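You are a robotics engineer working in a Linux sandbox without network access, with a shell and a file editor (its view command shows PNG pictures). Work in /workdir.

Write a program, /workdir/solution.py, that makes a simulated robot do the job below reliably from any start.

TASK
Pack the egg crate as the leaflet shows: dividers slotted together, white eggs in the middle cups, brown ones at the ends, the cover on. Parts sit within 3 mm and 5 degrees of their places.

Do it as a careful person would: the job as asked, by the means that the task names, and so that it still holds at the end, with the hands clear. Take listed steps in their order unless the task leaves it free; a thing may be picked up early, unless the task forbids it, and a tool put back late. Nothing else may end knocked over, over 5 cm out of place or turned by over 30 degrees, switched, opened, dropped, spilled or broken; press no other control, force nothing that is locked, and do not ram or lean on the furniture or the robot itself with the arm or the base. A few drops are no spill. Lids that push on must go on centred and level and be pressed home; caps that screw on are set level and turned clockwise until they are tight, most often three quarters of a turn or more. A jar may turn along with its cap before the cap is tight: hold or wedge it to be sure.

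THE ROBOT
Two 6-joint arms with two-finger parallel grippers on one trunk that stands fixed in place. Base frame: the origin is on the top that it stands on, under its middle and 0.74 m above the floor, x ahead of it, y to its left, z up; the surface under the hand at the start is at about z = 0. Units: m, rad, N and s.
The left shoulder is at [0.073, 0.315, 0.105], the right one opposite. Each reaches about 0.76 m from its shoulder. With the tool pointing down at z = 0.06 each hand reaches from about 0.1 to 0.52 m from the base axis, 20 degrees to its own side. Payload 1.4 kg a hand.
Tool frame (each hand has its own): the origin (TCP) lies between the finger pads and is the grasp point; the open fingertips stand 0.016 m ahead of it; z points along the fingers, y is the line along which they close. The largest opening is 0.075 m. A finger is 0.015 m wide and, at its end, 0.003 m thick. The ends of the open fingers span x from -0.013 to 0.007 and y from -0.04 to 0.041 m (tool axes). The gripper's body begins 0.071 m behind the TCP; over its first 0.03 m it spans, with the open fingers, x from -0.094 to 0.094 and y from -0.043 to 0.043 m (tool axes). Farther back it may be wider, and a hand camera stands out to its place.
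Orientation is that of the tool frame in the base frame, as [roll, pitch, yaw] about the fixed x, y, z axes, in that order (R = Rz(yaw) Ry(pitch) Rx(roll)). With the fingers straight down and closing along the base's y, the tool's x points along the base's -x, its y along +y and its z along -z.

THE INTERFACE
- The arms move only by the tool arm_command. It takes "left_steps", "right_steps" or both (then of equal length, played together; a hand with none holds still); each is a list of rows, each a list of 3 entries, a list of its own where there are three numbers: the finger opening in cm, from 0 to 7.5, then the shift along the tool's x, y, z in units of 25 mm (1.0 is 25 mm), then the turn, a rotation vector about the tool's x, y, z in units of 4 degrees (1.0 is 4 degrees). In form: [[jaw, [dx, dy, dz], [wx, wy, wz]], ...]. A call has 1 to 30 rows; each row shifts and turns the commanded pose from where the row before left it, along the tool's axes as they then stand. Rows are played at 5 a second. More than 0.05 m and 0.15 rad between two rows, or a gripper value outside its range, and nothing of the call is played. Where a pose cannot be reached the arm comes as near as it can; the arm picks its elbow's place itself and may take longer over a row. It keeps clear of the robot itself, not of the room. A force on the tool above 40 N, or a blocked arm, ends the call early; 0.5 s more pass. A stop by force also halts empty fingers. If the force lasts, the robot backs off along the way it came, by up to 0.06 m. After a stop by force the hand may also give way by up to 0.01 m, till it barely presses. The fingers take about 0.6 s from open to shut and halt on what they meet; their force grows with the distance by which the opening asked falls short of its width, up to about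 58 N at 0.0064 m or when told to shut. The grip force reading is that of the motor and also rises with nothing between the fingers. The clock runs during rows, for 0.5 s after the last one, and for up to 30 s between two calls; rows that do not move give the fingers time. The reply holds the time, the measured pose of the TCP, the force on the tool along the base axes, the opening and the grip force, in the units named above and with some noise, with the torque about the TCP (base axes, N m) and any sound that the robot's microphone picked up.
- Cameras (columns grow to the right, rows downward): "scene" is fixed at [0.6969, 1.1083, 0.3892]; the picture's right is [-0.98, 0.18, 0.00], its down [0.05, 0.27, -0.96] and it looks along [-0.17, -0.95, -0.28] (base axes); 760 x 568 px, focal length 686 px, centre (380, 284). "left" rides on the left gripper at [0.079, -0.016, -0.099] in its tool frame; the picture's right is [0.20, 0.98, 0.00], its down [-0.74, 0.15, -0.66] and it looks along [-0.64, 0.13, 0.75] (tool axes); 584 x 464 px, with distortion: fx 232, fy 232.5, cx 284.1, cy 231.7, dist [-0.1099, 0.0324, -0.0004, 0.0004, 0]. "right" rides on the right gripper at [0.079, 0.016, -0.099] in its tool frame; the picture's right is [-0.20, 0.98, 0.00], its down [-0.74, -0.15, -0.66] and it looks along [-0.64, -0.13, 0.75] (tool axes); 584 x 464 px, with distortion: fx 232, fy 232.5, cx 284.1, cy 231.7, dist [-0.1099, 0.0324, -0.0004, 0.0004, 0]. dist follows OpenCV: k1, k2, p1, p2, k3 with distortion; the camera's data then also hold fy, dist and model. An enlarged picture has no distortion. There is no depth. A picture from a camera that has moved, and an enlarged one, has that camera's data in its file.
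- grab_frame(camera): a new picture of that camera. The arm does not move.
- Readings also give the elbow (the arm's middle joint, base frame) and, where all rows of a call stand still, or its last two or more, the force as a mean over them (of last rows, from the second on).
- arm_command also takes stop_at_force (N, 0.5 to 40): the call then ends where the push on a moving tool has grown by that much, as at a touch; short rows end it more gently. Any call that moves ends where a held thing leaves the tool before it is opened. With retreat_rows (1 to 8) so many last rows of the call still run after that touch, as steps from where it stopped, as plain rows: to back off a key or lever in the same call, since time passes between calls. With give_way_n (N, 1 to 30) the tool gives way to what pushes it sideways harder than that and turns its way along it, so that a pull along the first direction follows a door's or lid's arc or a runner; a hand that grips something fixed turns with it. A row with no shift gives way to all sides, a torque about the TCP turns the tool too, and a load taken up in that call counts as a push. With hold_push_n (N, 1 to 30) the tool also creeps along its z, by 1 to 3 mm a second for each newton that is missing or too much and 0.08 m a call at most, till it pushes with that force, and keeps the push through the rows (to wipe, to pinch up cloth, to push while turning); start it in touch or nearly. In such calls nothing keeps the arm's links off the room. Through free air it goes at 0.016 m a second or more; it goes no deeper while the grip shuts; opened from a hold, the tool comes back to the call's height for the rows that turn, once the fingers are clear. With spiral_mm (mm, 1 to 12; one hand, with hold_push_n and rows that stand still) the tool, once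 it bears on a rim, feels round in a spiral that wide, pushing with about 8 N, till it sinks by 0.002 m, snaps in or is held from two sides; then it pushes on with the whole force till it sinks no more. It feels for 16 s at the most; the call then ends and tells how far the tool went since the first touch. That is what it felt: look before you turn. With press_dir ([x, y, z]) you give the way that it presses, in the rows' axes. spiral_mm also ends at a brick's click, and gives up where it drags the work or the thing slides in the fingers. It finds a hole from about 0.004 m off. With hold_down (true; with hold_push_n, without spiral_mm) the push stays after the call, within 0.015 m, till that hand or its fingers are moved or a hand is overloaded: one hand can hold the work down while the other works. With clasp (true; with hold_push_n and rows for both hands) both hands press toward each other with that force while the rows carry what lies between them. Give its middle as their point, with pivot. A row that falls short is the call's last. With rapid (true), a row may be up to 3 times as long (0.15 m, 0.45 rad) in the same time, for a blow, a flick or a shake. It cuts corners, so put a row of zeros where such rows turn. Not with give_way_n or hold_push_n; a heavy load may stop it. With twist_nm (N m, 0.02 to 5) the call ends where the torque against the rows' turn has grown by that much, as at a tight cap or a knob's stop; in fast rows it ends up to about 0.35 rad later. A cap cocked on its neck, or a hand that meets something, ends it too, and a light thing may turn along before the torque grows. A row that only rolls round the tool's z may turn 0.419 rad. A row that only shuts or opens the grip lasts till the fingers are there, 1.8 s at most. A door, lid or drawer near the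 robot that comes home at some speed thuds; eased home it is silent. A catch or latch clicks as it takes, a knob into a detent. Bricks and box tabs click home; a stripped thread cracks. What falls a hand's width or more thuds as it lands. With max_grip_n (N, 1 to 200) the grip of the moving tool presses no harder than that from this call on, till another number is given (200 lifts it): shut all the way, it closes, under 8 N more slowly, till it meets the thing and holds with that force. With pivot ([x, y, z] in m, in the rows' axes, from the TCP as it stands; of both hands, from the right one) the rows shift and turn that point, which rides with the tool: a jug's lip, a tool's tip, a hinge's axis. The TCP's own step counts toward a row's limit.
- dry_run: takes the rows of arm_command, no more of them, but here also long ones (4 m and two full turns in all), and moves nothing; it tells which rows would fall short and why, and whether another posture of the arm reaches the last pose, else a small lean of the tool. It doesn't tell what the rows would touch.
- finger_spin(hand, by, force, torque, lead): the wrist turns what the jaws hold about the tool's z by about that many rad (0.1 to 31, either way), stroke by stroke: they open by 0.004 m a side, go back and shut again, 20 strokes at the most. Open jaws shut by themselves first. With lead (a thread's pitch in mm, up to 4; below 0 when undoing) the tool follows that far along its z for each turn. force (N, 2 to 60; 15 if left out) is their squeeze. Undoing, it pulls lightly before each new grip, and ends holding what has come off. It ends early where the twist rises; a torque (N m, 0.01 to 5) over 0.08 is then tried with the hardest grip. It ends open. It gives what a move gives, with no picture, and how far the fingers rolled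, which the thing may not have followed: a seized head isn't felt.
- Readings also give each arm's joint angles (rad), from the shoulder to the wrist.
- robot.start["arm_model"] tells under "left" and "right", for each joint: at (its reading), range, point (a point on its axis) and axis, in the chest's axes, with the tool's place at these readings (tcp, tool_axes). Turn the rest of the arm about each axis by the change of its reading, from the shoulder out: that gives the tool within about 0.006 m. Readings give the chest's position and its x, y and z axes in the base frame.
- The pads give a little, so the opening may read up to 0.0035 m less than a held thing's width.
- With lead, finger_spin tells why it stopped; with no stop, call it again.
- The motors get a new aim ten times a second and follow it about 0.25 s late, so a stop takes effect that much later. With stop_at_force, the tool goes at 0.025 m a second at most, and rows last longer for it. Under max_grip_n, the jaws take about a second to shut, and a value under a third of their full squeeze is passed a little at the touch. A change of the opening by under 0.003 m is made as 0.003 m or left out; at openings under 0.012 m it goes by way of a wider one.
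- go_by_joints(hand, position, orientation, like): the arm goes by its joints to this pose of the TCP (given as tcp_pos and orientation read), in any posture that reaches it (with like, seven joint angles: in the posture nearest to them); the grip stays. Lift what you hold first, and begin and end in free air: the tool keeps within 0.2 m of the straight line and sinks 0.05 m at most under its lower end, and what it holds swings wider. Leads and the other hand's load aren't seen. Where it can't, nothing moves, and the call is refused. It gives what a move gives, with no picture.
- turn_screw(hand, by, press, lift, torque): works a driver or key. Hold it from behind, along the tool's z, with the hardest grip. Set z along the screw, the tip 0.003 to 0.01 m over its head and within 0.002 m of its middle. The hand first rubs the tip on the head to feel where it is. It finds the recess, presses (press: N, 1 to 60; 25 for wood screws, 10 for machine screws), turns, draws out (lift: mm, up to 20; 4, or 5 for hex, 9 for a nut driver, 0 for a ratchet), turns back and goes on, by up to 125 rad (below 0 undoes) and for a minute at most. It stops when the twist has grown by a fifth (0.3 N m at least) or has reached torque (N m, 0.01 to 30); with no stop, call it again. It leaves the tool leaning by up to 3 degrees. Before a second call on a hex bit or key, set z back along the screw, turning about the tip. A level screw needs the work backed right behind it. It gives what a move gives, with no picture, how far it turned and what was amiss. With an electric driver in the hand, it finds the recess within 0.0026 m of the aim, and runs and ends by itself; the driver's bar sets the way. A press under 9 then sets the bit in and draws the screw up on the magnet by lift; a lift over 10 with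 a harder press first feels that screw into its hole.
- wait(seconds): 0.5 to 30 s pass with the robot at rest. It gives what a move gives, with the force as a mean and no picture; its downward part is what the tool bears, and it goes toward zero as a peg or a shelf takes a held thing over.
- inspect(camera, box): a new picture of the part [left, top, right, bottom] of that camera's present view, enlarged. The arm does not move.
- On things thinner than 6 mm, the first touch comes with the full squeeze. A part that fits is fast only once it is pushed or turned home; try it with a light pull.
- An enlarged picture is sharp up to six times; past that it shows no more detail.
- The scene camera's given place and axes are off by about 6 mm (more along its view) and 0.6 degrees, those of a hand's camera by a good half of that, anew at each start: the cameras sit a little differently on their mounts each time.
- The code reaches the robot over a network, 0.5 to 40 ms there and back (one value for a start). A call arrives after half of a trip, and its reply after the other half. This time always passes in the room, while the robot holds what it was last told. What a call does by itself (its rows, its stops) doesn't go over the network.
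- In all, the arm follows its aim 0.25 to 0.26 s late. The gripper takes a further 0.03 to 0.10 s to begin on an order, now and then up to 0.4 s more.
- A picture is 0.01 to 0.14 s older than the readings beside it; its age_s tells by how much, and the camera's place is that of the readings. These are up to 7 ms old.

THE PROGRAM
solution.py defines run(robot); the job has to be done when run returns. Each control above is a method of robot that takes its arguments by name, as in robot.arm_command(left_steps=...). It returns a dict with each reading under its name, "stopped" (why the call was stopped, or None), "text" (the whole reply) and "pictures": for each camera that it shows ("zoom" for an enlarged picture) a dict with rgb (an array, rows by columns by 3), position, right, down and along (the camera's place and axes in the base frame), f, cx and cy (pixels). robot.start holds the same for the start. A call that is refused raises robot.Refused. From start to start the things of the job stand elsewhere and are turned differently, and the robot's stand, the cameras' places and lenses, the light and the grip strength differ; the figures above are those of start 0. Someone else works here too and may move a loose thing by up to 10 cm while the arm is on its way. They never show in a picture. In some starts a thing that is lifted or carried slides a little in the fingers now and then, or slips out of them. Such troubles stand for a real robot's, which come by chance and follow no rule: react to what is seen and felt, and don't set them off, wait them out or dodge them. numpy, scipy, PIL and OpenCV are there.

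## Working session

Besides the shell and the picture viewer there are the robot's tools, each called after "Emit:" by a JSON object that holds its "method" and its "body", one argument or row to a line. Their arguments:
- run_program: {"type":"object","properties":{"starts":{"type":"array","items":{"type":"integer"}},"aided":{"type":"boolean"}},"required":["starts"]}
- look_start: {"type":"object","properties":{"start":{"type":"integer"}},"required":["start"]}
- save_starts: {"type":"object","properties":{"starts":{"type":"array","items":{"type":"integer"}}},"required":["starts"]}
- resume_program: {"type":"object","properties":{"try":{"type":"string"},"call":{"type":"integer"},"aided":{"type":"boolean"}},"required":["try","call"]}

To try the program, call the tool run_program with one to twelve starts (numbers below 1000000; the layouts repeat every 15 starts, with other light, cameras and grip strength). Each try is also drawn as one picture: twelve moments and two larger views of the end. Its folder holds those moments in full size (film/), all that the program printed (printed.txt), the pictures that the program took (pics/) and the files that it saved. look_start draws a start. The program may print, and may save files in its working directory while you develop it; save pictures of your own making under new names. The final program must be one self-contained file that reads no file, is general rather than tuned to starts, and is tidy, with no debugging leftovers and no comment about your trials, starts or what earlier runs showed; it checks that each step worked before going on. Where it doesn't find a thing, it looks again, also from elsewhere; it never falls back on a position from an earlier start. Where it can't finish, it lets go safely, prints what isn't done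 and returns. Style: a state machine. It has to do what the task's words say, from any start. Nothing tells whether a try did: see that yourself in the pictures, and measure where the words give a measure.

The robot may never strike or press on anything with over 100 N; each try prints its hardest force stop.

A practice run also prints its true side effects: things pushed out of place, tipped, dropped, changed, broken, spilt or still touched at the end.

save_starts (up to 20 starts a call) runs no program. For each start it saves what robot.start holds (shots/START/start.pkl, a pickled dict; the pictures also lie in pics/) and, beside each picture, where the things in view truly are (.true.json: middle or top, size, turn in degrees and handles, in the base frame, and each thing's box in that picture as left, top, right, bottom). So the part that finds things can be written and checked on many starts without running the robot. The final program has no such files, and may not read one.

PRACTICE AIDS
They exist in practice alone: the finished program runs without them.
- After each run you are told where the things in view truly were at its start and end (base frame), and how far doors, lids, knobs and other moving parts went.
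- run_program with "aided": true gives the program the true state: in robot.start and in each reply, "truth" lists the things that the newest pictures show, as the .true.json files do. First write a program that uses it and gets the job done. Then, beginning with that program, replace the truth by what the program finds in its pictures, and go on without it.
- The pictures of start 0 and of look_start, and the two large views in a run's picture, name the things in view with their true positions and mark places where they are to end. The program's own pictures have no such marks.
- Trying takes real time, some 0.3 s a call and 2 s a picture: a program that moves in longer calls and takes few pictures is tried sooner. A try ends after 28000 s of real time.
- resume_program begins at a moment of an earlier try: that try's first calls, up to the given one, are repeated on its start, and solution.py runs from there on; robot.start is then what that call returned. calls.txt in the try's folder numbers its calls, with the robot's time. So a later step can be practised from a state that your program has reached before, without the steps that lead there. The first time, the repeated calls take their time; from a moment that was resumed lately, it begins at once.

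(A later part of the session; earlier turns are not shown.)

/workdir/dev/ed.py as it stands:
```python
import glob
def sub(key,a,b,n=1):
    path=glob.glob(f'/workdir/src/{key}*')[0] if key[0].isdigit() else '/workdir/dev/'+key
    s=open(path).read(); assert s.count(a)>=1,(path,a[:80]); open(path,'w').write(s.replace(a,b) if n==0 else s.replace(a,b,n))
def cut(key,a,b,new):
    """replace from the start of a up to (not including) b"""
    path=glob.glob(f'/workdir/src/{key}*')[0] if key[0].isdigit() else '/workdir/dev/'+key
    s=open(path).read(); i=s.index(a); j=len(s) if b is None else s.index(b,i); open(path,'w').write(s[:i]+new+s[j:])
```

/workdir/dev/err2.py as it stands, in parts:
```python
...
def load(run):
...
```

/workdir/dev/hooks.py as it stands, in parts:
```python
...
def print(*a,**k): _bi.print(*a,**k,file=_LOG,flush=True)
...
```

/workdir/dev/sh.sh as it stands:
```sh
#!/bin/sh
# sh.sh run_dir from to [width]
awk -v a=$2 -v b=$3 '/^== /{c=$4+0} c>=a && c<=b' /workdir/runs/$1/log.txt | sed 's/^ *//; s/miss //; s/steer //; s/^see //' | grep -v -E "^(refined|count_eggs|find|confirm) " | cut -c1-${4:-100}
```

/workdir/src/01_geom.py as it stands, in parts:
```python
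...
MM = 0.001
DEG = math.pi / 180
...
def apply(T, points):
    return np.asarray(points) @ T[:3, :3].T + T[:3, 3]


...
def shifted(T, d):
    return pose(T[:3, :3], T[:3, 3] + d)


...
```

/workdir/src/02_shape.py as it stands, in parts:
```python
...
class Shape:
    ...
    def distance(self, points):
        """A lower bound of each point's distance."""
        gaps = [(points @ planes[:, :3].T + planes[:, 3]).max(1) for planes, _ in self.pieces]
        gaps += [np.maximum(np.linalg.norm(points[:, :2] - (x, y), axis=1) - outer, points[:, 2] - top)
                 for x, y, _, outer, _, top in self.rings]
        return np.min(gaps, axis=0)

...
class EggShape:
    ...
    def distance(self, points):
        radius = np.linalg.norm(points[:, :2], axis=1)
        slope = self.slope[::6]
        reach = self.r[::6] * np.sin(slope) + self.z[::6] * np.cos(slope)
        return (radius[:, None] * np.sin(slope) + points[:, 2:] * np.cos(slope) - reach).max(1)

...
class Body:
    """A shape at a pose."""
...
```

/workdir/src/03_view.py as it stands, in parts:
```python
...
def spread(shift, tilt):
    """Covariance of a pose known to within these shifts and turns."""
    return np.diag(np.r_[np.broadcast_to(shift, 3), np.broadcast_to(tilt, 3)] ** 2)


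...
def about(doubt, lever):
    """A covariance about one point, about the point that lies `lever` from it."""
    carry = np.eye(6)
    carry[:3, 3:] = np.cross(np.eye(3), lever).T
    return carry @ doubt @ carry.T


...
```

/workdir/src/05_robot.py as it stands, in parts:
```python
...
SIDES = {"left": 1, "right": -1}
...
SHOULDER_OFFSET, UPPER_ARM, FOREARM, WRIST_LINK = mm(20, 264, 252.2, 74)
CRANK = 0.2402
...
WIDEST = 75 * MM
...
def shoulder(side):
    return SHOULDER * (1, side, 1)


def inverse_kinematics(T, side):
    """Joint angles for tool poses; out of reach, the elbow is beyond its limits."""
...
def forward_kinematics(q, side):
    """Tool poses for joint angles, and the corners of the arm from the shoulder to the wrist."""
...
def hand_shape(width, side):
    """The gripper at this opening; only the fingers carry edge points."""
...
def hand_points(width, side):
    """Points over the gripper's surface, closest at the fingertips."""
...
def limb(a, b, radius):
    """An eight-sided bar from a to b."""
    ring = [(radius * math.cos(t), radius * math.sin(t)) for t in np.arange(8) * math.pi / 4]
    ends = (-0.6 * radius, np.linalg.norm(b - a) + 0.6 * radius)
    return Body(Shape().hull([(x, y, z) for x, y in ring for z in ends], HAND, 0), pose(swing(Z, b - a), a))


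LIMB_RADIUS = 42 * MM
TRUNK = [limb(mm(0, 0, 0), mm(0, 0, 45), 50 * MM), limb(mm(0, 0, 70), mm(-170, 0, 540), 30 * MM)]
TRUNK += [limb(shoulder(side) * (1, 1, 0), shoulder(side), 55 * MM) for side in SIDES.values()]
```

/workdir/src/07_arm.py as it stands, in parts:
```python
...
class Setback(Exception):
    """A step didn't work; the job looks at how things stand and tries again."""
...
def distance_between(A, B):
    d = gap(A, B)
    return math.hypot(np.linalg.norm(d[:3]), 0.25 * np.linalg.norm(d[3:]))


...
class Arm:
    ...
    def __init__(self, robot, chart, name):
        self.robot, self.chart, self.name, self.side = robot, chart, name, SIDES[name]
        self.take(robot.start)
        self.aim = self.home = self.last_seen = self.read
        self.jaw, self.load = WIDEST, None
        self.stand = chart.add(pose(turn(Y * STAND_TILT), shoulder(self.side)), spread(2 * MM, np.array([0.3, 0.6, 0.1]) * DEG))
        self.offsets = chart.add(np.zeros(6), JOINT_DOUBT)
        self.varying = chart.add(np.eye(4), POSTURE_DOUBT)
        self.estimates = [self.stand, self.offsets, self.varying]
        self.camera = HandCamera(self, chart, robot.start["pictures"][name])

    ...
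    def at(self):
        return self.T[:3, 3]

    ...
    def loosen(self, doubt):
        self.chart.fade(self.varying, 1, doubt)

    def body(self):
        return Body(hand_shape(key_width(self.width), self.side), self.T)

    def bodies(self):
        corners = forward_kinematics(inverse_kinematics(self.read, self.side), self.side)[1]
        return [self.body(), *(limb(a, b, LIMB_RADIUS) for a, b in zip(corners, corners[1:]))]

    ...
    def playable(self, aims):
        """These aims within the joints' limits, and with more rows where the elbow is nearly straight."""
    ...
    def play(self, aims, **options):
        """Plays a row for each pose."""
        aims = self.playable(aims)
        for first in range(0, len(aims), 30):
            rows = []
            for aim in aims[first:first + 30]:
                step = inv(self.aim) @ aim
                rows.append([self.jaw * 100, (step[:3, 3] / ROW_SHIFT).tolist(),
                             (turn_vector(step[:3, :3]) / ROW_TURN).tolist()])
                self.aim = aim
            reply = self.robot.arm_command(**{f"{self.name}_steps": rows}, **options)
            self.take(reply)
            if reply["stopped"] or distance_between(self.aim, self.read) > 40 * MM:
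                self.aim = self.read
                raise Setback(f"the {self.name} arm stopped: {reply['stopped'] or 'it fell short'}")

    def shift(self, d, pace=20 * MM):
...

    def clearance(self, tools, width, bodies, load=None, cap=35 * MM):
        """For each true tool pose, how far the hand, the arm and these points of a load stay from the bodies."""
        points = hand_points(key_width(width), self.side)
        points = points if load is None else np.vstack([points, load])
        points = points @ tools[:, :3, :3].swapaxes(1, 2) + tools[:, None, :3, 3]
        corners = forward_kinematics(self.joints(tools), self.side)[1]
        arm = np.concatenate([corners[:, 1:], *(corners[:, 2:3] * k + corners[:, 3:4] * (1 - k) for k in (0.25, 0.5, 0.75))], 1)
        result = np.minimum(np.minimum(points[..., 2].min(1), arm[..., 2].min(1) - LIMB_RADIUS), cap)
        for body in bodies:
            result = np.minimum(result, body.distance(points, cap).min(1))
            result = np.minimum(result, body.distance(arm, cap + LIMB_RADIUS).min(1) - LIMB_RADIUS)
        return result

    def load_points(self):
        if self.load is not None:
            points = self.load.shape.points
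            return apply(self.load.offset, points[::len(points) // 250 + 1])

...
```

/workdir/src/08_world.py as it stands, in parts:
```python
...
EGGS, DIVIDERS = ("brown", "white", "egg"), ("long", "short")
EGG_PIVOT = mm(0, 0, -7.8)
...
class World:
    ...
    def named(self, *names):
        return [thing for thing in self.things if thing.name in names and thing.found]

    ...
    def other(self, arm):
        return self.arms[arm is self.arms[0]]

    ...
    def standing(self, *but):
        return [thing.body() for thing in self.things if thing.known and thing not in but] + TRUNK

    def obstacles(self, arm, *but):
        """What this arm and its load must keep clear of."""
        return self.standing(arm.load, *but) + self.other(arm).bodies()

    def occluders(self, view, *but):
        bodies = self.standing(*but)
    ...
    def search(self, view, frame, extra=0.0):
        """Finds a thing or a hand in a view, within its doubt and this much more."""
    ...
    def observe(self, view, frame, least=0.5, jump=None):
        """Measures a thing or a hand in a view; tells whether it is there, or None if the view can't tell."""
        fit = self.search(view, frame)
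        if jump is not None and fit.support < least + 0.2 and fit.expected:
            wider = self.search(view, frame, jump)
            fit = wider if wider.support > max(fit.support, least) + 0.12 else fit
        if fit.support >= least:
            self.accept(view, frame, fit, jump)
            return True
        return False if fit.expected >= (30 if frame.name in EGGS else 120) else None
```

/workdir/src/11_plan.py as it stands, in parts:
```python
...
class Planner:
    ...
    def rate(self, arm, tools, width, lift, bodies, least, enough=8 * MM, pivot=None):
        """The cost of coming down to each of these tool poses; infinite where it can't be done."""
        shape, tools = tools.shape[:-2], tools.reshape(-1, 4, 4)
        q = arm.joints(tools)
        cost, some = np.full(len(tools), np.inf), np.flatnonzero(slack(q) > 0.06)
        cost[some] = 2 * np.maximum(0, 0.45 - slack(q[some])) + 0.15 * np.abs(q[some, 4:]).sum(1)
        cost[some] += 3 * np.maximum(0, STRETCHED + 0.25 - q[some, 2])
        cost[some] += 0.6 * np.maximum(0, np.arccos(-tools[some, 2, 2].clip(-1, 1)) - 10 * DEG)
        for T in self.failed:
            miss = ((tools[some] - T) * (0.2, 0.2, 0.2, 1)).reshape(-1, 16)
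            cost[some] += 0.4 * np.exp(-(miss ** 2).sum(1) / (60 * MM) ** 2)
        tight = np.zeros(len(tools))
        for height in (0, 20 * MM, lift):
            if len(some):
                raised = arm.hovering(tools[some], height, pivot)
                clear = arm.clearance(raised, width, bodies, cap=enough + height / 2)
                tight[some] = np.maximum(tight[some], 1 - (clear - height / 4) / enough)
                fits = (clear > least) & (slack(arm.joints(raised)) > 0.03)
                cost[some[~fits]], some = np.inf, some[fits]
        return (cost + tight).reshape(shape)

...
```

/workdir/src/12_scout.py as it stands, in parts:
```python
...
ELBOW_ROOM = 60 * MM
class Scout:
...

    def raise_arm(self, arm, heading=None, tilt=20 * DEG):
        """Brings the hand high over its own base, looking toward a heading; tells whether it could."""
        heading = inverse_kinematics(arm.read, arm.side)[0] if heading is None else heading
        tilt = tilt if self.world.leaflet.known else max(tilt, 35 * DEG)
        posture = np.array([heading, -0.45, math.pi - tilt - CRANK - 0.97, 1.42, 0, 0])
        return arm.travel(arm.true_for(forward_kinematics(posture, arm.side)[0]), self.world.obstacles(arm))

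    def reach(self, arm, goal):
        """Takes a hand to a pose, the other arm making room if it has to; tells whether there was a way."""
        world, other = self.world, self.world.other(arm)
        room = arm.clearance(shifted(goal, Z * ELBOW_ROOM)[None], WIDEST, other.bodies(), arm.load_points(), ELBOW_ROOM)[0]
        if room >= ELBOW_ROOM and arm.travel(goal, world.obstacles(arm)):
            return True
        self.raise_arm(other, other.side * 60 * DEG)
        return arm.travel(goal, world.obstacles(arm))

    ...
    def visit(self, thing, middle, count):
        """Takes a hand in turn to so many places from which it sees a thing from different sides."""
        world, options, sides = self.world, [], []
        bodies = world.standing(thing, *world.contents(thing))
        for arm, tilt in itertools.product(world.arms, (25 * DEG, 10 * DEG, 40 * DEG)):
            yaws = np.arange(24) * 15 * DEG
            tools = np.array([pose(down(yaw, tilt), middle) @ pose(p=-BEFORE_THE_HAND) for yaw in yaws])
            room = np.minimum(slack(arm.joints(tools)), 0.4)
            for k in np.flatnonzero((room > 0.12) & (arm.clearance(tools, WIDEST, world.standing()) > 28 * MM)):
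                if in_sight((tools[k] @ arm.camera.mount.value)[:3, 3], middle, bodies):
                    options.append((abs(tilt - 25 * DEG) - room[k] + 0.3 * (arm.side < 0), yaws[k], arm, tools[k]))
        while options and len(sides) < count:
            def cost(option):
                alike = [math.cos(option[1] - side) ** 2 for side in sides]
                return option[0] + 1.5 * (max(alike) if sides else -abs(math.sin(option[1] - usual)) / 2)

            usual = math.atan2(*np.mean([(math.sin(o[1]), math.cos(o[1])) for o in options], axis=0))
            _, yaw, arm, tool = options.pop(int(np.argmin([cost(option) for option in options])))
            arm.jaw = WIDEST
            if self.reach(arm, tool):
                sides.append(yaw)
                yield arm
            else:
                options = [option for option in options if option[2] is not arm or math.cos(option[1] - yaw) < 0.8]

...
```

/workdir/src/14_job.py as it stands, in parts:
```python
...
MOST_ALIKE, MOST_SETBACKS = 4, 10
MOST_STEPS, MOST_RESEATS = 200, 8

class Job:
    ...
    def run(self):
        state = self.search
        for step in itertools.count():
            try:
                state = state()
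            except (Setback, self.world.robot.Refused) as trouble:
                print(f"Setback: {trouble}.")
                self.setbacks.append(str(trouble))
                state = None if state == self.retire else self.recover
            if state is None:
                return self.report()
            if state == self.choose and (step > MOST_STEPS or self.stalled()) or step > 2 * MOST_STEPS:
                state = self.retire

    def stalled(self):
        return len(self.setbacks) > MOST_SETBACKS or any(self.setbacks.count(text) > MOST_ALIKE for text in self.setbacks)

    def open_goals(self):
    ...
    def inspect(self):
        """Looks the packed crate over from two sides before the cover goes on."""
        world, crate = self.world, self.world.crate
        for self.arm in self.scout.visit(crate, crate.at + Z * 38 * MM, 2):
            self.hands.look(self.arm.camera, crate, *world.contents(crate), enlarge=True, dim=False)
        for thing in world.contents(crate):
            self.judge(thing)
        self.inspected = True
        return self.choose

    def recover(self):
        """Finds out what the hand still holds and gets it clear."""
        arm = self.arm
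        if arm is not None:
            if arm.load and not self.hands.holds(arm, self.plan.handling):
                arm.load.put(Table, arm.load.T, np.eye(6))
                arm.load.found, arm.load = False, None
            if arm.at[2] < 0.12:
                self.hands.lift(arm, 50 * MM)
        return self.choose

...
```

Emit:
{"method": "run_program", "body": {
  "starts": [44],
  "aided": true
}}

```text
start 44: the program ran to its end; ended at 31 s after 324 calls; force stops 0; side effects: none; picture: runs/034_start44/film.png
truly, at the start (base frame, m): egg crate middle [0.357, 0.267, 0.014], turned -80.0 degrees; long divider middle [0.583, 0.435, 0.019], turned -135.0 degrees; short divider middle [0.52, 0.499, 0.019], turned -135.0 degrees; short divider middle [0.552, 0.467, 0.019], turned -135.0 degrees; brown hen egg middle [0.211, 0.015, 0.038], turned -135.0 degrees; white hen egg middle [0.267, 0.07, 0.038], turned -135.0 degrees; brown hen egg middle [0.0, -0.13, 0.021], turned -145.0 degrees; brown hen egg middle [0.243, 0.188, 0.021], turned 21.0 degrees; white hen egg middle [0.101, 0.015, 0.038], turned -135.0 degrees; brown hen egg middle [0.156, 0.07, 0.038], turned -135.0 degrees; crate cover middle [0.752, 0.213, 0.047], turned 165.0 degrees; leaflet middle [0.48, -0.094, 0.133], turned -134.0 degrees
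truly, at the end (base frame, m): egg crate middle [0.357, 0.267, 0.014], turned -80.0 degrees; long divider middle [0.583, 0.435, 0.019], turned -135.0 degrees; short divider middle [0.52, 0.499, 0.019], turned -135.0 degrees; short divider middle [0.552, 0.467, 0.019], turned -135.0 degrees; brown hen egg middle [0.211, 0.015, 0.038], turned -135.0 degrees; white hen egg middle [0.267, 0.07, 0.038], turned -135.0 degrees; brown hen egg middle [0.0, -0.13, 0.021], turned -145.0 degrees; brown hen egg middle [0.243, 0.188, 0.021], turned 21.0 degrees; white hen egg middle [0.101, 0.015, 0.038], turned -135.0 degrees; brown hen egg middle [0.156, 0.07, 0.038], turned -135.0 degrees; crate cover middle [0.752, 0.213, 0.047], turned 165.0 degrees
```

```bash
cd /workdir; cat > /tmp/a.py <<'EOF'
import pickle,re,collections,numpy as np,glob
for f in sorted(glob.glob('/workdir/src/0[1-5]*.py')): exec(open(f).read())
D=pickle.load(open('/workdir/runs/034_start44/dry.pkl','rb'))
c=collections.Counter(re.sub(r'[\d.]+','#',re.sub(r'row [\d, ]+\(','(',t))[:150] for _,_,t in D)
for k,v in c.most_common(12): print(v,k)
print([t for _,_,t in D if 'meet' in t][:3])
EOF
python3 /tmp/a.py
```

```text
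155 every row is in reach
72 left hand would fall short: (row #: the arm would meet the robot's body; short by # m and # rad; no clear posture reaches the last pose from here; it 
47 left hand would fall short: (row #: the arm would meet the robot's body; short by # m and # rad; no clear posture reaches the last pose from here)
21 left hand would fall short: (row #: the arm would meet the other arm; short by # m and # rad; no clear posture reaches the last pose from here; it doe
15 left hand would fall short: (row #: the arm would meet the robot's body; short by # m and # rad; another posture of the arm reaches the last pose)
8 left hand would fall short: (row #: the arm would meet the other arm; short by # m and # rad; another posture of the arm reaches the last pose)
2 left hand would fall short: (row #: the arm would meet the other arm; short by # m and # rad; no clear posture reaches the last pose from here)
["left hand would fall short: row 14, 15, 16, 17, 18, 19, 20, 21, 22, 23, 24, 25, 26, 27, 28, 29, 30 (row 14: the arm would meet the robot's body; short by 0.003 m and 0.0 rad; no clear posture reaches the last pose from here)", "left hand would fall short: row 22, 23, 24, 25, 26, 27, 28, 29, 30 (row 22: the arm would meet the robot's body; short by 0.006 m and 0.017 rad; no clear posture reaches the last pose from here)", "left hand would fall short: row 24, 25, 26, 27, 28, 29, 30 (row 24: the arm would meet the robot's body; short by 0.009 m and 0.035 rad; no clear posture reaches the last pose from here; it does with the tool turned by [-0.384, 0.367, 0.0] rad about the base axes)"]
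```

```bash
cd /workdir; cat > /tmp/a.py <<'EOF'
import pickle,re,collections,numpy as np,glob
for f in sorted(glob.glob('/workdir/src/0[1-5]*.py')): exec(open(f).read())
np.set_printoptions(precision=0,suppress=True,linewidth=170)
D=pickle.load(open('/workdir/runs/034_start44/dry.pkl','rb'))
def dists(q,Rr):
    T,c=forward_kinematics(q,1); hp=apply(T,hand_points(0.075,1))
    arm=np.vstack([c[1:],*(c[2:3]*k+c[3:4]*(1-k) for k in (.25,.5,.75))])
    rc=forward_kinematics(inverse_kinematics(Rr,-1),-1)[1]
    B=[TRUNK[0],TRUNK[1],TRUNK[3],limb(rc[0],rc[1],LIMB_RADIUS),limb(rc[2],rc[3],LIMB_RADIUS),Body(hand_shape(0.075,-1),Rr)]
    return np.array([[b.distance(hp,.3).min() for b in B],[b.distance(arm,.35).min()-LIMB_RADIUS for b in B]])*1e3,T
for why in ('body','other'):
    rows=[]
    for qs,Rr,t in D:
        m=re.search(r'\(row (\d+): the arm would meet the (robot.s body|other arm)',t)
        if m and why in m[2] and int(m[1])>6:
            d,T=dists(qs[int(m[1])-1],Rr); rows.append(np.r_[d.ravel(),T[:3,3]*1e3])
    rows=np.array(rows); cols=[0,1,6,7] if why=='body' else [2,3,4,5,8,9,10,11]
    mn=rows[:,cols].min(1); print(why,len(rows),np.percentile(mn,[0,10,50,90,100]), collections.Counter(np.array(cols)[rows[:,cols].argmin(1)].tolist()))
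    print(rows[np.argsort(-mn)[:12]])
ok=np.array([dists(qs[-1],Rr)[0].ravel() for qs,Rr,t in D if 'every' in t])
print('ok',np.percentile(ok,[0,5,20],axis=0))
EOF
python3 /tmp/a.py
```

```text
body 134 [-26. -18.  -8.   2. 101.] Counter({1: 121, 0: 13})
[[ 101.  134.  300.  300.  216.  300.  148.  183.  308.  308.  251.  308.  165.  150.  110.]
 [  99.  120.   10.    7.  104.   85.  119.  128.   73.   66.  102.   89.   90. -200.   64.]
 [  94.  116.    8.  -10.   77.   76.  119.  117.   61.   48.   77.   77.   87. -190.   74.]
 [  84.  105.   21.   16.  168.   48.   96.  114.   89.  110.  188.   41.   86. -196.   58.]
 [  48.   54.  290.  264.  220.  299.  108.  137.  308.  308.  228.  308.  106.   95.   63.]
 [  16.   32.  273.  284.  300.  261.  127.  107.  308.  308.  308.  308.  -19.   97.   88.]
 [  20.   12.  242.  259.  300.  222.  159.   48.  299.  308.  308.  238.   46.   89.  112.]
 [  22.    3.  179.  169.  122.  193.  160.   73.  216.  167.  101.  212.   41.   22.  109.]
 [  70.    3.  172.  186.  220.  136.  219.   59.  220.  264.  245.  165.   62.   22.  166.]
 [  77.    3.  171.  119.  101.  196.  226.   63.  211.  126.   92.  225.   52.   16.  171.]
 [  29.    2.  213.  148.  129.  240.  174.   77.  228.  165.  102.  211.   34.   52.  123.]
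 [   3.    2.  225.  177.  166.  279.  145.   52.  283.  219.  195.  301.   46.   58.   95.]]
other 31 [-13.  -8.  12.  36.  44.] Counter({3: 18, 4: 5, 9: 3, 10: 2, 5: 2, 2: 1})
[[  86.    1.   86.   44.   53.  102.  215.  106.  152.   73.   54.  136.   92.  -96.  161.]
 [  58.   20.   45.   44.   54.   86.  152.   93.   89.   41.   38.  105.   69. -122.   98.]
 [  79.   16.   50.   37.   54.   86.  170.  102.  107.   50.   42.  110.  107. -139.  118.]
 [ 124.   45.   72.   36.   38.   84.  209.  123.  171.   45.   54.   87.  122. -139.  180.]
 [  53.   39.   85.   48.   53.  147.  179.  106.  128.   33.   40.  153.  118.  -79.  126.]
 [  61.   32.  111.   31.   43.  160.  172.  114.  130.   43.   57.  170.  174.  -96.  129.]
 [  27.   24.   75.   34.   45.  123.  151.   73.  103.   65.   30.  149.   53.  -90.   96.]
 [  58.    8.   89.   39.   29.  142.  201.   41.  140.   42.   37.  165.   40.  -85.  150.]
 [  95.   68.   48.   27.   40.   67.  202.  109.  141.   30.   47.   85.  153. -181.  159.]
 [  73.   71.   49.   25.   45.   95.  171.   90.  108.   26.   28.   90.  103. -132.  118.]
 [  51.   73.   35.   27.   84.   96.  117.   86.   57.   23.   38.  108.   86. -147.   62.]
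 [  57.   57.   60.   22.   23.   97.  166.   94.  103.   66.   51.  132.   76. -125.  113.]]
ok [[ -1. -23.   3. -11.  20.  26.  79.   7.  66.  15.  27.  50.]
 [ 16.  -5.  48.  26.  42.  77. 101.  48.  99.  52.  62.  90.]
 [ 35.  12.  89.  59.  89. 129. 128.  76. 143. 101.  89. 146.]]
```

```bash
cd /workdir; cat > /tmp/e.py <<'EOF'
exec(open('/workdir/dev/ed.py').read())
# guard of the other arm
sub('05','''TRUNK += [limb(shoulder(side) * (1, 1, 0), shoulder(side), 55 * MM) for side in SIDES.values()]
''','''TRUNK += [limb(shoulder(side) * (1, 1, 0), shoulder(side), 55 * MM) for side in SIDES.values()]
# The robot itself keeps its arms well apart; this is the room that each takes up when it stands aside.
ARM_SPACING = 20 * MM
PARKED = {side: limb(shoulder(side), shoulder(side) + Z * UPPER_ARM, 90 * MM) for side in SIDES.values()}
''')
sub('07','''    def bodies(self):
        corners = forward_kinematics(inverse_kinematics(self.read, self.side), self.side)[1]
        return [self.body(), *(limb(a, b, LIMB_RADIUS) for a, b in zip(corners, corners[1:]))]''','''    def bodies(self, spacing=0.0):
        corners = forward_kinematics(inverse_kinematics(self.read, self.side), self.side)[1]
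        return [self.body(), *(limb(a, b, LIMB_RADIUS + spacing) for a, b in zip(corners, corners[1:]))]''')
sub('08','''self.other(arm).bodies()

    def occ''','''self.other(arm).bodies(ARM_SPACING)

    def occ''')
sub('07','''        self.jaw, self.load = WIDEST, None
''','''        self.jaw, self.load, self.way_back = WIDEST, None, []
''')
sub('07','''        aims = self.playable(aims)
        for first''','''        start, aims = self.aim, self.playable(aims)
        for first''')
sub('07','''            if reply["stopped"] or distance_between(self.aim, self.read) > 40 * MM:
                self.aim = self.read
                raise Setback(f"the {self.name} arm stopped: {reply['stopped'] or 'it fell short'}")
''','''            if reply["stopped"] or "out of reach" in reply["text"] or distance_between(self.aim, self.read) > 40 * MM:
                reached = np.argmin([distance_between(aim, self.read) for aim in aims])
                self.aim, self.way_back = self.read, [] if reply["stopped"] else [start, *aims][reached::-1][:6]
                raise Setback(f"the {self.name} arm stopped: {reply['stopped'] or 'it fell short'}")

    def back_off(self):
        """Goes back a little along a way on which the arm fell short; tells whether there was one."""
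        way, self.way_back = self.way_back, []
        if way:
            self.play(way + way[-1:])
        return bool(way)
''')
sub('11','''        tight = np.zeros(len(tools))
''','''        tight, bodies = np.zeros(len(tools)), [*bodies, PARKED[-arm.side]]
''')
sub('12','''    def raise_arm(self, arm, heading=None, tilt=20 * DEG):''','''    def raise_arm(self, arm, heading=None, tilt=20 * DEG, back=0.45):''')
sub('12','''np.array([heading, -0.45, math.pi - tilt - CRANK - 0.97, 1.42, 0, 0])''','''np.array([heading, -back, math.pi - tilt - CRANK - 1.42 + back, 1.42, 0, 0])''')
sub('12','''        self.raise_arm(other, other.side * 60 * DEG)
''','''        self.raise_arm(other, other.side * 60 * DEG, 40 * DEG, back=0.0)
''')
sub('12','''        room = arm.clearance(shifted(goal, Z * ELBOW_ROOM)[None], WIDEST, other.bodies(), arm.load_points(), ELBOW_ROOM)[0]
''','''        tools = np.array([shifted(goal, Z * height) for height in (ELBOW_ROOM, -ELBOW_ROOM / 2)])
        room = arm.clearance(tools, WIDEST, other.bodies(ARM_SPACING), arm.load_points(), ELBOW_ROOM, table=False).min()
''')
sub('07','''    def clearance(self, tools, width, bodies, load=None, cap=35 * MM):
        """For each true tool pose, how far the hand, the arm and these points of a load stay from the bodies."""''','''    def clearance(self, tools, width, bodies, load=None, cap=35 * MM, table=True):
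        """For each true tool pose, how far the hand, the arm and these points of a load stay from the bodies."""''')
sub('07','''        result = np.minimum(np.minimum(points[..., 2].min(1), arm[..., 2].min(1) - LIMB_RADIUS), cap)
''','''        result = np.full(len(tools), cap)
        if table:
            result = np.minimum(np.minimum(points[..., 2].min(1), arm[..., 2].min(1) - LIMB_RADIUS), cap)
''')
sub('12','''arm.clearance(tools, WIDEST, world.standing()) > 28 * MM)''','''arm.clearance(tools, WIDEST, [*world.standing(), PARKED[-arm.side]]) > 28 * MM)''')
sub('14','''            if state == self.choose and (step > MOST_STEPS or self.stalled()) or step > 2 * MOST_STEPS:
''','''            if self.stalled(0 if state == self.choose else 2) or step > MOST_STEPS:
''')
sub('14','''    def stalled(self):
        return len(self.setbacks) > MOST_SETBACKS or any(self.setbacks.count(text) > MOST_ALIKE for text in self.setbacks)
''','''    def stalled(self, grace):
        alike = max(map(self.setbacks.count, self.setbacks), default=0)
        return len(self.setbacks) > MOST_SETBACKS + grace or alike > MOST_ALIKE + grace
''')
sub('14','''MOST_STEPS, MOST_RESEATS = 200, 8''','''MOST_STEPS, MOST_RESEATS = 300, 10''')
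sub('14','''        arm = self.arm
        if arm is not None:
            if arm.load and''','''        arm, backed = self.arm, [arm for arm in self.world.arms if arm.back_off()]
        if arm is not None:
            if arm.load and''')
sub('14','''            if arm.at[2] < 0.12:
''','''            if arm.at[2] < 0.12 and arm not in backed:
''')
# a seated thing can't lie under its seat
sub('08','''            fit = wider if wider.support > max(fit.support, least) + 0.12 else fit
''','''            sunk = frame.place and wider.T[2, 3] < frame.place.T[2, 3] - 2 * MM
            fit = wider if wider.support > max(fit.support, least) + 0.12 and not sunk else fit
''')
sub('14','''        world, crate = self.world, self.world.crate
        for self.arm''','''        world, crate = self.world, self.world.crate
        for egg in world.named(*EGGS):
            egg.loosen(about(spread(0.0, 4 * DEG), -EGG_PIVOT))
        for self.arm''')
EOF
python3 /tmp/e.py; cat dev/fake.py | head -60; cat dev/t13.py | head -40
```

```text
exec(open('/workdir/dev/lib.py').read())
class Fake:
    class Refused(Exception): pass
    def __init__(s,n): s.start=load_start(n)
    def grab_frame(s,camera): return s.start
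def fake_world(n,packed=False):
    r=Fake(n); w=World(r); T=r.start['truth']
    def get(k): return [t for t in T if k in t['name']]
    for th,k,z in((w.crate,'egg crate',CRATE_FEET),(w.cover,'crate cover',0),(w.leaflet,'leaflet',0)):
        if get(k): th.put(Table,truth_T(get(k)[0],z),resting(1e-3,.01))
    if get('leaflet'): pass
    L,S=get('long div'),get('short div')
    if L and len(S)==2:
        mid=min(S,key=lambda s:np.linalg.norm(np.subtract(s['centre'],L[0]['centre'])))
        d=np.subtract(L[0]['centre'],mid['centre']); w.rack.put(Table,flat(*mid['centre'][:2],math.atan2(d[1],d[0])-math.pi/2),resting(1e-3,.01))
    E=get('hen'); on=[e for e in E if abs(e['centre'][2]-.038)<.002]
    best=None
    for c in BOARD_CUPS:
        B=flat(*on[0]['centre'][:2],on[0]['yaw']*DEG)@pose(p=-c*(1,1,0))
        k=sum(min(np.linalg.norm(apply(B,c2)-e['centre']) for c2 in BOARD_CUPS)<.004 for e in on)
        if best is None or k>best[0]: best=(k,B)
    w.board.put(Table,best[1],resting(1e-3,.01))
    w.things=[t for t in w.things if t.name!='egg']
    if packed:
        for t,g in zip(w.named('long','short'),w.goals): w.seat(t,g,g.offset)
    if packed==2:
        for g in w.goals[3:9]: w.seat(w.add(g.kind),g,g.offset)
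    else:
        for e in E:
            t=w.add(e['name'].split()[0])
            if e in on:
                c=min(w.cups,key=lambda c:np.linalg.norm(c.T[:3,3]-e['centre'])); w.seat(t,c,c.offset)
            else: t.put(Table,pose(turn(Z*e['yaw']*DEG)@turn(Y*e['tilt']*DEG),e['centre']),resting(1e-3,.01))
    return w
def hname(h): return [k for k,v in globals().items() if v is h and k.startswith('BY')][0]
def show(p):
    if not p: return 'None'
    T=p.thing.T@p.hold
    return f"{p.arm.name} {hname(p.handling)} c{p.cost:.2f} tilt {angle(T[:3,2],-Z)/DEG:.0f} hold {p.hold[:3,3]*1e3} -> {p.place.kind} {p.place.T[:2,3]*1e3} {yaw_of(p.place.T)/DEG:.0f}"
exec(open('/workdir/dev/fake.py').read())
for n in (3,5,6,8,9,10,12,13,14):
    w=fake_world(n,1); P=Planner(w)
    for e in w.named('brown','white'):
        if e.place: continue
        goals=[(g,0) for g in w.goals if g.kind==e.name]; rests=goals+[(c,0) for c in w.cups if not w.occupant(c)]
        t=time.time(); p=P.direct(e,goals); t1=time.time(); q=P.by_way_of(e,rests,goals); t2=time.time()
        f=lambda p: 'None' if not p else f"{p.arm.name[0]} {hname(p.handling)[3:]} c{p.cost:.2f} pick tilt {angle((e.T@p.hold)[:3,2],-Z)/DEG:.0f} lean {angle(p.rest[:3,2],Z)/DEG:.0f} {p.place.kind} clear {p.arm.clearance((e.T@p.hold)[None],p.handling.opening,w.standing(e))[0]*1e3:.1f}"
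        print(n,(e.at*1e3).round(),round(angle(e.T[:3,2],Z)/DEG),'|',f(p),'|',f(q),f'{t1-t:.1f} {t2-t1:.1f}s')
```

```bash
cd /workdir; python3 dev/t13.py; cat > /tmp/a.py <<'EOF'
exec(open('/workdir/dev/fake.py').read())
for back,tilt in((0.45,20),(0,40),(0,50)):
    T,c=forward_kinematics(np.array([0,-back,math.pi-tilt*DEG-CRANK-1.42+back,1.42,0,0]),1); print(T[:3,3],c[:,[0,2]].ravel(), apply(T,hand_points(.075,1))[:,2].min())
EOF
python3 /tmp/a.py
```

```text
3 [  30. -159.   21.] 84 | r SHELL_TIGHTLY c7.67 pick tilt 43 lean 0 brown clear -2.4 | r SHELL c3.91 pick tilt 15 lean 45 egg clear 4.7 0.1 2.9s
5 [116. -74.  28.] 0 | l SHELL c0.91 pick tilt 10 lean 0 brown clear 13.9 | r SHELL c1.65 pick tilt 0 lean 0 egg clear 15.4 0.3 9.2s
5 [194. 213.  28.] 0 | l SHELL c0.84 pick tilt 0 lean 0 brown clear 16.3 | l SHELL c1.60 pick tilt 0 lean 0 egg clear 16.3 0.3 8.8s
6 [264. 327.  28.] 0 | l SHELL c0.98 pick tilt 10 lean 0 brown clear 13.3 | l SHELL c1.74 pick tilt 0 lean 0 egg clear 23.5 0.3 6.8s
8 [ 499. -245.   22.] 101 | r SHELL_TIGHTLY c5.80 pick tilt 43 lean 0 brown clear -2.1 | r SHELL_TIGHTLY c5.20 pick tilt 26 lean 45 egg clear -0.4 0.1 3.3s
8 [ 251. -388.   21.] 84 | r SHELL c2.03 pick tilt 34 lean 0 brown clear 12.7 | r SHELL c2.55 pick tilt 14 lean 45 egg clear 12.7 0.1 4.2s
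9 [332. 161.  23.] 113 | None | l SHELL_TIGHTLY c5.06 pick tilt 27 lean 45 egg clear 0.3 0.1 2.2s
10 [ 195. -168.   21.] 84 | None | r SHELL c2.93 pick tilt 4 lean 45 egg clear 12.0 0.2 3.7s
12 [ 116. -125.   28.] 0 | l SHELL c1.04 pick tilt 10 lean 0 brown clear 18.2 | r SHELL c1.70 pick tilt 0 lean 0 egg clear 12.4 0.3 7.6s
13 [ 253. -202.   28.] 0 | r SHELL c1.37 pick tilt 20 lean 0 brown clear 19.4 | r SHELL c1.52 pick tilt 10 lean 0 egg clear 16.1 0.2 6.8s
14 [  -1. -133.   21.] 76 | None | r SHELL c2.89 pick tilt 16 lean 30 egg clear 11.7 0.1 3.9s
14 [243. 188.  21.] 84 | l SHELL_TIGHTLY c4.30 pick tilt 34 lean 0 brown clear -1.1 | l SHELL c2.33 pick tilt 14 lean 45 egg clear 10.3 0.2 4.8s
[0.234 0.3   0.209] [ 0.08   0.105 -0.035  0.343 -0.047  0.402  0.194  0.45   0.219  0.38 ] 0.19208580905486458
[0.379 0.3   0.335] [0.08  0.105 0.08  0.369 0.049 0.42  0.258 0.548 0.306 0.491] 0.31968643646218897
[0.38  0.3   0.388] [0.08  0.105 0.08  0.369 0.04  0.414 0.224 0.576 0.281 0.528] 0.361070498162419
```

```bash
cd /workdir; for d in runs/0*; do n=$(cat $d/log.txt $d/printed.txt 2>/dev/null | grep -c "left the tool"); g=$(cat $d/log.txt 2>/dev/null | grep -c "grip (0, 200) -> 3"); [ "$n" != 0 -o "$g" != 0 ] && echo -n "${d#runs/}:$g/$n "; done; echo; python3 - <<'EOF'
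import glob,re
for d in sorted(glob.glob('/workdir/runs/03[0-3]*')):
    s=''
    for l in open(d+'/log.txt'):
        m=re.search(r'PLAN \w+ (\w+)',l)
        if m: s+=' '+m[1][0]
        if 'left the tool' in l: s+='!'
        m=re.search(r'JUMP (\w+)',l)
        if m: s+='j' if m[1][0]==s.split()[-1][0] else '('+m[1][:2]+')'
    print(d[-11:],s)
EOF
```

```text
020_start0:3/1 021_start3:1/0 021_start6:1/0 021_start8:3/0 022_start3:2/0 022_start6:2/0 022_start8:4/0 022_start9:2/0 031_start1:3/0 031_start2:1/0 031_start3:2/0 031_start4:2/0 031_start5:3/1 031_start7:3/0 032_start10:3/1 032_start5:3/0 032_start8:3/0 032_start9:3/1 033_start30:1/0 033_start36:3/1 033_start41:1/0 033_start42:3/2 033_start43:1/2 033_start44:2/0 
/030_start6 
/031_start1  l s s w w b b b b c c
/031_start2  l s s w w b b b b c c
/031_start3  l s s b w w b b b c c c
/031_start4  l s s w w b b b b c c
/031_start5  l s s b b w!
/031_start7  l s s w w b b b b c c
032_start10  l s s b b w w b b b b b c! c c
/032_start5  l s s b b w w b b c
/032_start8  l s s b b b w w bj b b bj b b cj
/032_start9  l s s b w w b b b b b cj c! c
033_start30  l s s w w b b b b c c
033_start36  l s s b w w b b b! bj b c c
033_start41  lj
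033_start42  l s s b w w b b b! b b! bj b w c cj
033_start43  l s s b w w! w b! b b b b b c c
033_start44  l s s b b
```

```bash
cd /workdir; grep -h -B6 -A6 "left the tool" runs/020_start0/log.txt | cut -c1-330; grep -h "left the tool" runs/033*/log.txt | head -2; sh dev/sh.sh 033_start42 255 300 120 | grep -E "==|PLAN|Setback|grip|TRUE|missing" | cut -c1-150
```

```text
   PLAN left cover at [310.25 480.12   0.03] BY_HANDLE cost 0.82 tilt 15 -> cover [411.63 225.18  10.89]
== take call 276 cpu 64
   see v65 left left: s0.79 n123 (0.0 0.2 -0.0 | -0.07 -0.03 -0.01)
   see v65 left cover: s0.80 n410 (0.6 -8.6 -1.5 | -0.62 0.28 -0.20)
   see v66 left cover: s0.81 n421 (-1.0 1.1 0.2 | 0.04 -0.06 0.09)
      grip (0, 200) -> 15.6 57.8
Setback: the left arm stopped: stopped in row 8 (left hand): the held thing left the tool; the commanded pose is now the measured one.
== recover call 284 cpu 66
== search call 284 cpu 66
   see v67 left left: s0.91 n64 (0.0 -0.1 0.9 | -0.04 -0.02 -0.02)
   see v67 left rack: s0.96 n129 (0.8 6.7 1.1 | 0.30 -0.26 0.51)
   see v67 left board: s0.00 n0 (0.0 0.0 -0.0 | 0.01 -0.00 0.00)
   see v67 left crate: s0.00 n0 (0.0 0.0 -0.0 | 0.01 -0.00 0.00)
Setback: the left arm stopped: stopped in row 7 (left hand): the held thing left the tool; the commanded pose is now the measured one.
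Setback: the left arm stopped: stopped in row 7 (left hand): the held thing left the tool; the commanded pose is now the measured one.
== put call 258 cpu 69
GLANCE 30.4 -> TRUE d[-4.84  0.65 -0.99] tilt 32 (est 30.2)
grip (0.052000000000000005,) -> 52.3 0.1
brown TRUE d[-3.69 -0.   -0.74] tilt 31 (est 31.5)
== choose call 271 cpu 70
PLAN left brown at [153.31  66.    38.26] BY_SHELL cost 1.43 tilt 2 -> brown [549.25 176.18  40.56]
== take call 271 cpu 71
GLANCE 31.5 -> TRUE d[-3.83  0.24 -0.39] tilt 31 (est 28.1)
grip (0, 14) -> 41.3 11.4
Setback: the left arm stopped: stopped in row 7 (left hand): the held thing left the tool; the commanded pose is now the
== recover call 280 cpu 72
== choose call 281 cpu 72
== search call 281 cpu 72
missing [] leaf 4/0.1 cove 6/0.1 crat 5/0.2 long 273/-22.8 shor 313/67.2 shor 278/67.2 b227 b333 w247 w242 b214 b4
== choose call 283 cpu 73
PLAN left brown at [152.2   69.87  38.52] BY_SHELL cost 1.55 tilt 20 -> brown [549.25 176.07  40.51]
== take call 283 cpu 73
grip (0, 14) -> 42.1 10.9
brown TRUE d[-4.94  0.76 -0.17] tilt 20 (est 0.8)
== put call 291 cpu 74
GLANCE 0.2 -> TRUE d[-4.27  1.83 -0.1 ] tilt 19 (est 18.8)
grip (0.052000000000000005,) -> 51.9 0.0
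brown TRUE d[-4.1   1.47 -0.52] tilt 8 (est 5.0)
```

```bash
cd /workdir; cat src/09_find.py; sed -n 1,22p src/02_shape.py; sed -n 88,120p src/02_shape.py; cat dev/lib.py | head -50
```

```text
# ---------------------------------------------------------------- finding things anywhere

WOODEN = (WOOD, FLOOR, TEAK, HANDLE)
UNSEEN = -0.3


def table_points(spacing):
    """A grid over the table within reach of the arms."""
    points = np.array([(x, y, 0) for x in np.arange(-0.25, 1.0, spacing) for y in np.arange(-0.9, 1.1, spacing)])
    return points[np.min([np.linalg.norm(points - shoulder(side), axis=1) for side in SIDES.values()], 0) < 0.9]


class Tones:
    """Two things that a view shows by its colours alone, from -1 (no) to 1 (yes): wood, and anything
    bright that isn't the table. Where known bodies stand, both say little."""

    def __init__(self, view, known):
        u, v = np.meshgrid(np.arange(1, view.width, 3), np.arange(1, view.height, 3))
        rays = view.rays(np.c_[u.ravel(), v.ravel()])
        taken = np.isfinite(cast_all(known, view.eye, rays)[0]).reshape(u.shape)
        taken = cv2.resize(taken.astype(np.uint8), (view.width, view.height), interpolation=cv2.INTER_NEAREST)
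        self.free = cv2.dilate(taken, np.ones((5, 5))) == 0
        colour = view.smooth(0.7)
        ground = view.project(table_points(30 * MM))
        ground = np.round(ground[view.inside(ground)]).astype(int)
        seen = colour[ground[:, 1], ground[:, 0]] if len(ground) else COLOURS[:1]
        cool = seen[:, 1] + seen[:, 2]
        self.view, self.table = view, np.median(seen[cool <= np.quantile(cool, 0.35)], axis=0)
        self.warmth, light = (colour - self.table)[..., 1:].sum(2), colour[..., 0] - self.table[0]
        solid = np.minimum((self.warmth - 0.2) / 0.08, (light + 0.65) / 0.15)
        tones = np.clip(np.dstack([(self.warmth - 0.65) / 0.15, solid]), -1, 1)
        self.image = np.where(self.free[..., None], tones, UNSEEN).astype(np.float32)

    def at(self, points):
        pixels = self.view.project(points)
        return np.where(self.view.inside(pixels, 0)[..., None], sample(self.image, pixels), UNSEEN)

    def bare(self, points):
        """Which of these points show as bare table."""
        pixels = self.view.project(points)
        plain = (self.free & (np.abs(self.warmth) < 0.18)).astype(np.float32)
        return self.view.inside(pixels) & (sample(plain, pixels) > 0.5)


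@functools.lru_cache(maxsize=2000)
def pattern(shape, azimuth, elevation):
    """Points on and just around a shape as seen from one side, with weights for their tones."""
    middle = (shape.corners.min(0) + shape.corners.max(0)) / 2
    axes = turn(Z * azimuth) @ turn(-Y * elevation)
    eye, span = middle + 0.6 * axes[:, 0], np.abs((shape.corners - middle) @ axes).max(0)
    pitch = np.clip(math.sqrt(span[1] * span[2]) / 6, 7 * MM, 18 * MM)
    a, b = np.meshgrid(*(np.arange(-half - 1.5 * pitch, half + 2 * pitch, pitch) for half in span[1:]))
    rays = unit(middle + a.reshape(-1, 1) * axes[:, 1] + b.reshape(-1, 1) * axes[:, 2] - eye)
    dist, _, surface = shape.cast(eye, rays)
    hit = np.isfinite(dist)
    egg, paper = isinstance(shape, EggShape), hit & (surface == PAPER)
    on = hit & (np.isin(surface, WOODEN) | egg)
    near = cv2.dilate((hit & ~paper).reshape(a.shape).astype(np.uint8), np.ones((3, 3))).ravel() > 0
    around = near & (~hit | paper)
    wanted = np.where(paper[:, None], (-1, 0.3), (0, -1) if egg else (-0.65, -0.35))
    weights = np.outer(on, (not egg, egg)) / max(on.sum(), 20) + around[:, None] * wanted / max(around.sum(), 20)
    return (eye + rays * np.where(hit, dist, 0.6)[:, None])[on | around], weights[on | around] / 2


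def likely_poses(tones, shape, z, azimuths, spacing, least):
    """Upright poses at which the shape's outline agrees best with the tones, the best first."""
    view = tones.view
    places = table_points(spacing) + Z * z
    middle = Z * (shape.corners[:, 2].min() + shape.corners[:, 2].max()) / 2
    size = np.ptp(shape.corners[:, 0]) / 4
    probes = places[:, None] + middle + size * np.array([0 * X, X, -X, Y, -Y, -Z / 2])
    places = places[(tones.at(probes)[..., int(isinstance(shape, EggShape))] > 0).sum(1) >= 2]
    toward = view.eye - places - middle
    bearing = np.arctan2(toward[:, 1], toward[:, 0])
    level = np.round(np.arcsin(unit(toward)[:, 2]) / (12 * DEG)).clip(1, 7)
    scores = np.zeros((len(places), len(azimuths)))
    for step, (k, azimuth) in itertools.product(set(level), enumerate(azimuths)):
        points, weights = pattern(shape, azimuth, step * 12 * DEG)
        for part in np.array_split(np.flatnonzero(level == step), len(places) // 20000 + 1):
            if len(part) and len(points):
                turned = points @ turn(np.outer(bearing[part] - azimuth, Z)).swapaxes(1, 2)
                scores[part, k] = (tones.at(turned + places[part, None]) * weights).sum((1, 2))
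    found = []
    for i, k in zip(*np.unravel_index(np.argsort(-scores, axis=None)[:600], scores.shape)):
        T = flat(*places[i, :2], bearing[i] - azimuths[k], z)
        if scores[i, k] > least and all(np.linalg.norm(T[:3, 3] - U[:3, 3]) > 1.5 * size or abs(math.remainder(
                yaw_of(T) - yaw_of(U), azimuths[-1] + azimuths[0])) > 0.6 for _, U in found):
            found.append((scores[i, k], T))
    return found

# ---------------------------------------------------------------- solid models

TABLE, WOOD, FLOOR, GREY, TEAK, HANDLE, BROWN, WHITE, PAPER, HAND = range(10)
# Colour of each surface: log lightness, log red/green, log green/blue.
COLOURS = np.array([[4.65, -0.18, -0.16], [5.00, 0.20, 0.45], [4.50, 0.30, 0.75], [5.05, 0.05, 0.10],
                    [4.35, 0.42, 0.60], [4.50, 0.62, 0.50], [4.75, 0.38, 0.48], [5.25, 0.04, 0.08],
                    [5.20, 0.05, 0.08], [3.90, 0.03, 0.00]])


class Shape:
    """A rigid thing made of convex pieces and rings, with sample points along its edges."""

    def __init__(self):
        self.pieces, self.rings, self.corners = [], [], np.zeros((0, 3))
        self.points, self.tangents = np.zeros((0, 3)), np.zeros((0, 3))

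    def _add_edge(self, points, tangents):
        self.points = np.vstack([self.points, points])
        self.tangents = np.vstack([self.tangents, np.broadcast_to(tangents, points.shape)])

    def hull(self, corners, surface, spacing=5 * MM, few=2):
        return dist, normal, surface


class EggShape:
    """An egg about its middle, with its long axis along z."""

    def __init__(self, surface, radius=21.3 * MM, half=28.6 * MM, taper=0.135):
        self.surface, self.taper, self.axes = surface, taper, np.array([radius, radius, half])
        t = np.linspace(0, math.pi, 181)
        self.r = radius * np.sin(t) * (1 + taper * np.cos(t))
        self.z = half * np.cos(t)
        self.slope = np.arctan2(-np.gradient(self.z), np.gradient(self.r))
        self.points = self.support(unit(np.random.default_rng(0).normal(size=(200, 3))))
        self.corners = np.array(list(itertools.product((-1.02, 1.02), repeat=3))) * self.axes

    def support(self, normals):
        """The points of the shell that have these normals."""
        slope = np.arccos(np.clip(normals[:, 2], -1, 1))
        r, z = np.interp(slope, self.slope, self.r), np.interp(slope, self.slope, self.z)
        return np.c_[unit(normals[:, :2]) * r[:, None], z]

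    def edges(self, eye):
        toward = unit(eye)
        a = np.linspace(0, 2 * math.pi, 64, endpoint=False)[:, None]
        first = unit(np.cross(toward, [0.6, 0.8, 0.01]))
        out = np.cos(a) * first + np.sin(a) * np.cross(toward, first)
        normals = out
        for _ in range(3):
            sine = (self.support(normals) * normals).sum(1, keepdims=True) / np.linalg.norm(eye)
            normals = out * np.sqrt(np.maximum(1 - sine ** 2, 0)) + toward * sine
        points = self.support(normals)
        return points, unit(np.cross(normals, points - eye))

import glob,pickle,json,sys,time
for _f in sorted(glob.glob('/workdir/src/[01]*.py')):
    exec(compile(open(_f).read(),_f,'exec'))
sys.path.insert(0,'/workdir/dev')
from mont import mont
np.set_printoptions(precision=3,suppress=True,linewidth=170)
def load_shots(run): return {s['tag']:s for s in pickle.load(open(glob.glob(f'/workdir/runs/{run:03d}_*/shots.pkl')[0],'rb'))}
def draw(view,bodies,k=1,others=(),crop=None,found=True):
    im=cv2.resize(view.rgb,None,fx=k,fy=k,interpolation=cv2.INTER_CUBIC) if k!=1 else view.rgb.copy()
    for b in bodies:
        e=Edges(view,b,[o for o in list(bodies)+list(others) if o is not b])
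        if not len(e): continue
        px=view.project(apply(b.T,e.points)); f,m=e.search(b.T,1.5,0.6)
        for p,q,mm in zip(px,f,m):
            ok=mm>0.4 and np.linalg.norm(p-q)<1.05
            c=(p+0.5)*k-0.5
            cv2.circle(im,(int(c[0]*16),int(c[1]*16)),14,(0,255,0) if ok else (255,0,0),-1,cv2.LINE_AA,4)
    if crop: im=im[crop[1]*k:crop[3]*k,crop[0]*k:crop[2]*k]
    return im
def truth_T(th,z=0): return flat(th['centre'][0],th['centre'][1],th['yaw']*DEG,z)
def fmt(d): return f'{np.round(d[:3]*1e3,1)}mm {np.round(d[3:]/DEG,2)}deg'
def calibrate(make,par,items,prior,fixed=(),rounds=4,others=lambda it:(),verbose=True):
    """items: list of dict(view,T). Bundle-adjust shape parameters."""
    names=[k for k in par if k not in fixed]
    for rnd in range(rounds):
        sh=make(**par); shs=[make(**{**par,k:par[k]+0.002}) for k in names]
        n=len(names); H=np.eye(n)/3**2; g=np.zeros(n)
        for it in items:
            v=it['view']
            f=fit_pose([v],Body(sh,it['T']),prior,others(it),reaches=(4,2,1.5) if rnd<2 else (2,1.5)); it['T']=T=f.T; it['fit']=f
            e=Edges(v,Body(sh,T),others(it)); reach=[5,3,2,1.5,1.5,1.5,1.5,1.5][rnd]
            px,m=e.search(T,reach,0.6); miss,J=e.linearised(T,px)
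            eye=apply(inv(T),v.eye); p0=v.project(apply(T,e.points))
            Js=np.column_stack([((v.project(apply(T,s.edges(eye)[0][e.index]))-p0)*e.across).sum(1)/0.002 if len(s.edges(eye)[0])==len(sh.edges(eye)[0]) else np.zeros(len(e)) for s in shs])
            w=m/(1+(miss/(0.5*reach))**2)**2/0.6**2
            A=J.T@(J*w[:,None])+prior; B=J.T@(Js*w[:,None]); C=Js.T@(Js*w[:,None])
            H+=C-B.T@np.linalg.solve(A,B); g+=Js.T@(w*miss)-B.T@np.linalg.solve(A,J.T@(w*miss))
        d=np.linalg.solve(H,g); sd=np.sqrt(np.diag(np.linalg.inv(H)))
        for k,x in zip(names,d): par[k]+=x
    if verbose:
        print({k:f'{par[k]:.2f}±{s:.2f}' for k,s in zip(names,sd)})
        print([f"{it['fit'].support:.2f}/{it['fit'].misfit:.2f}" for it in items])
    return par
def load_pic(path):
    d=json.load(open(path[:-4]+'.json')); d={k:(np.array(v) if isinstance(v,list) else v) for k,v in d.items()}
    d['rgb']=cv2.imread(path)[...,::-1].copy(); return d
def reading(r,h): return pose(Rotation.from_euler('xyz',r[h+'_orientation']).as_matrix(),r[h+'_tcp_pos'])
def load_start(s):
    d=pickle.load(open(f'/workdir/shots/{s}/start.pkl','rb'))
    d['truth']=json.load(open(f'/workdir/shots/{s}/pics/000_scene.true.json'))['things']; return d
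```

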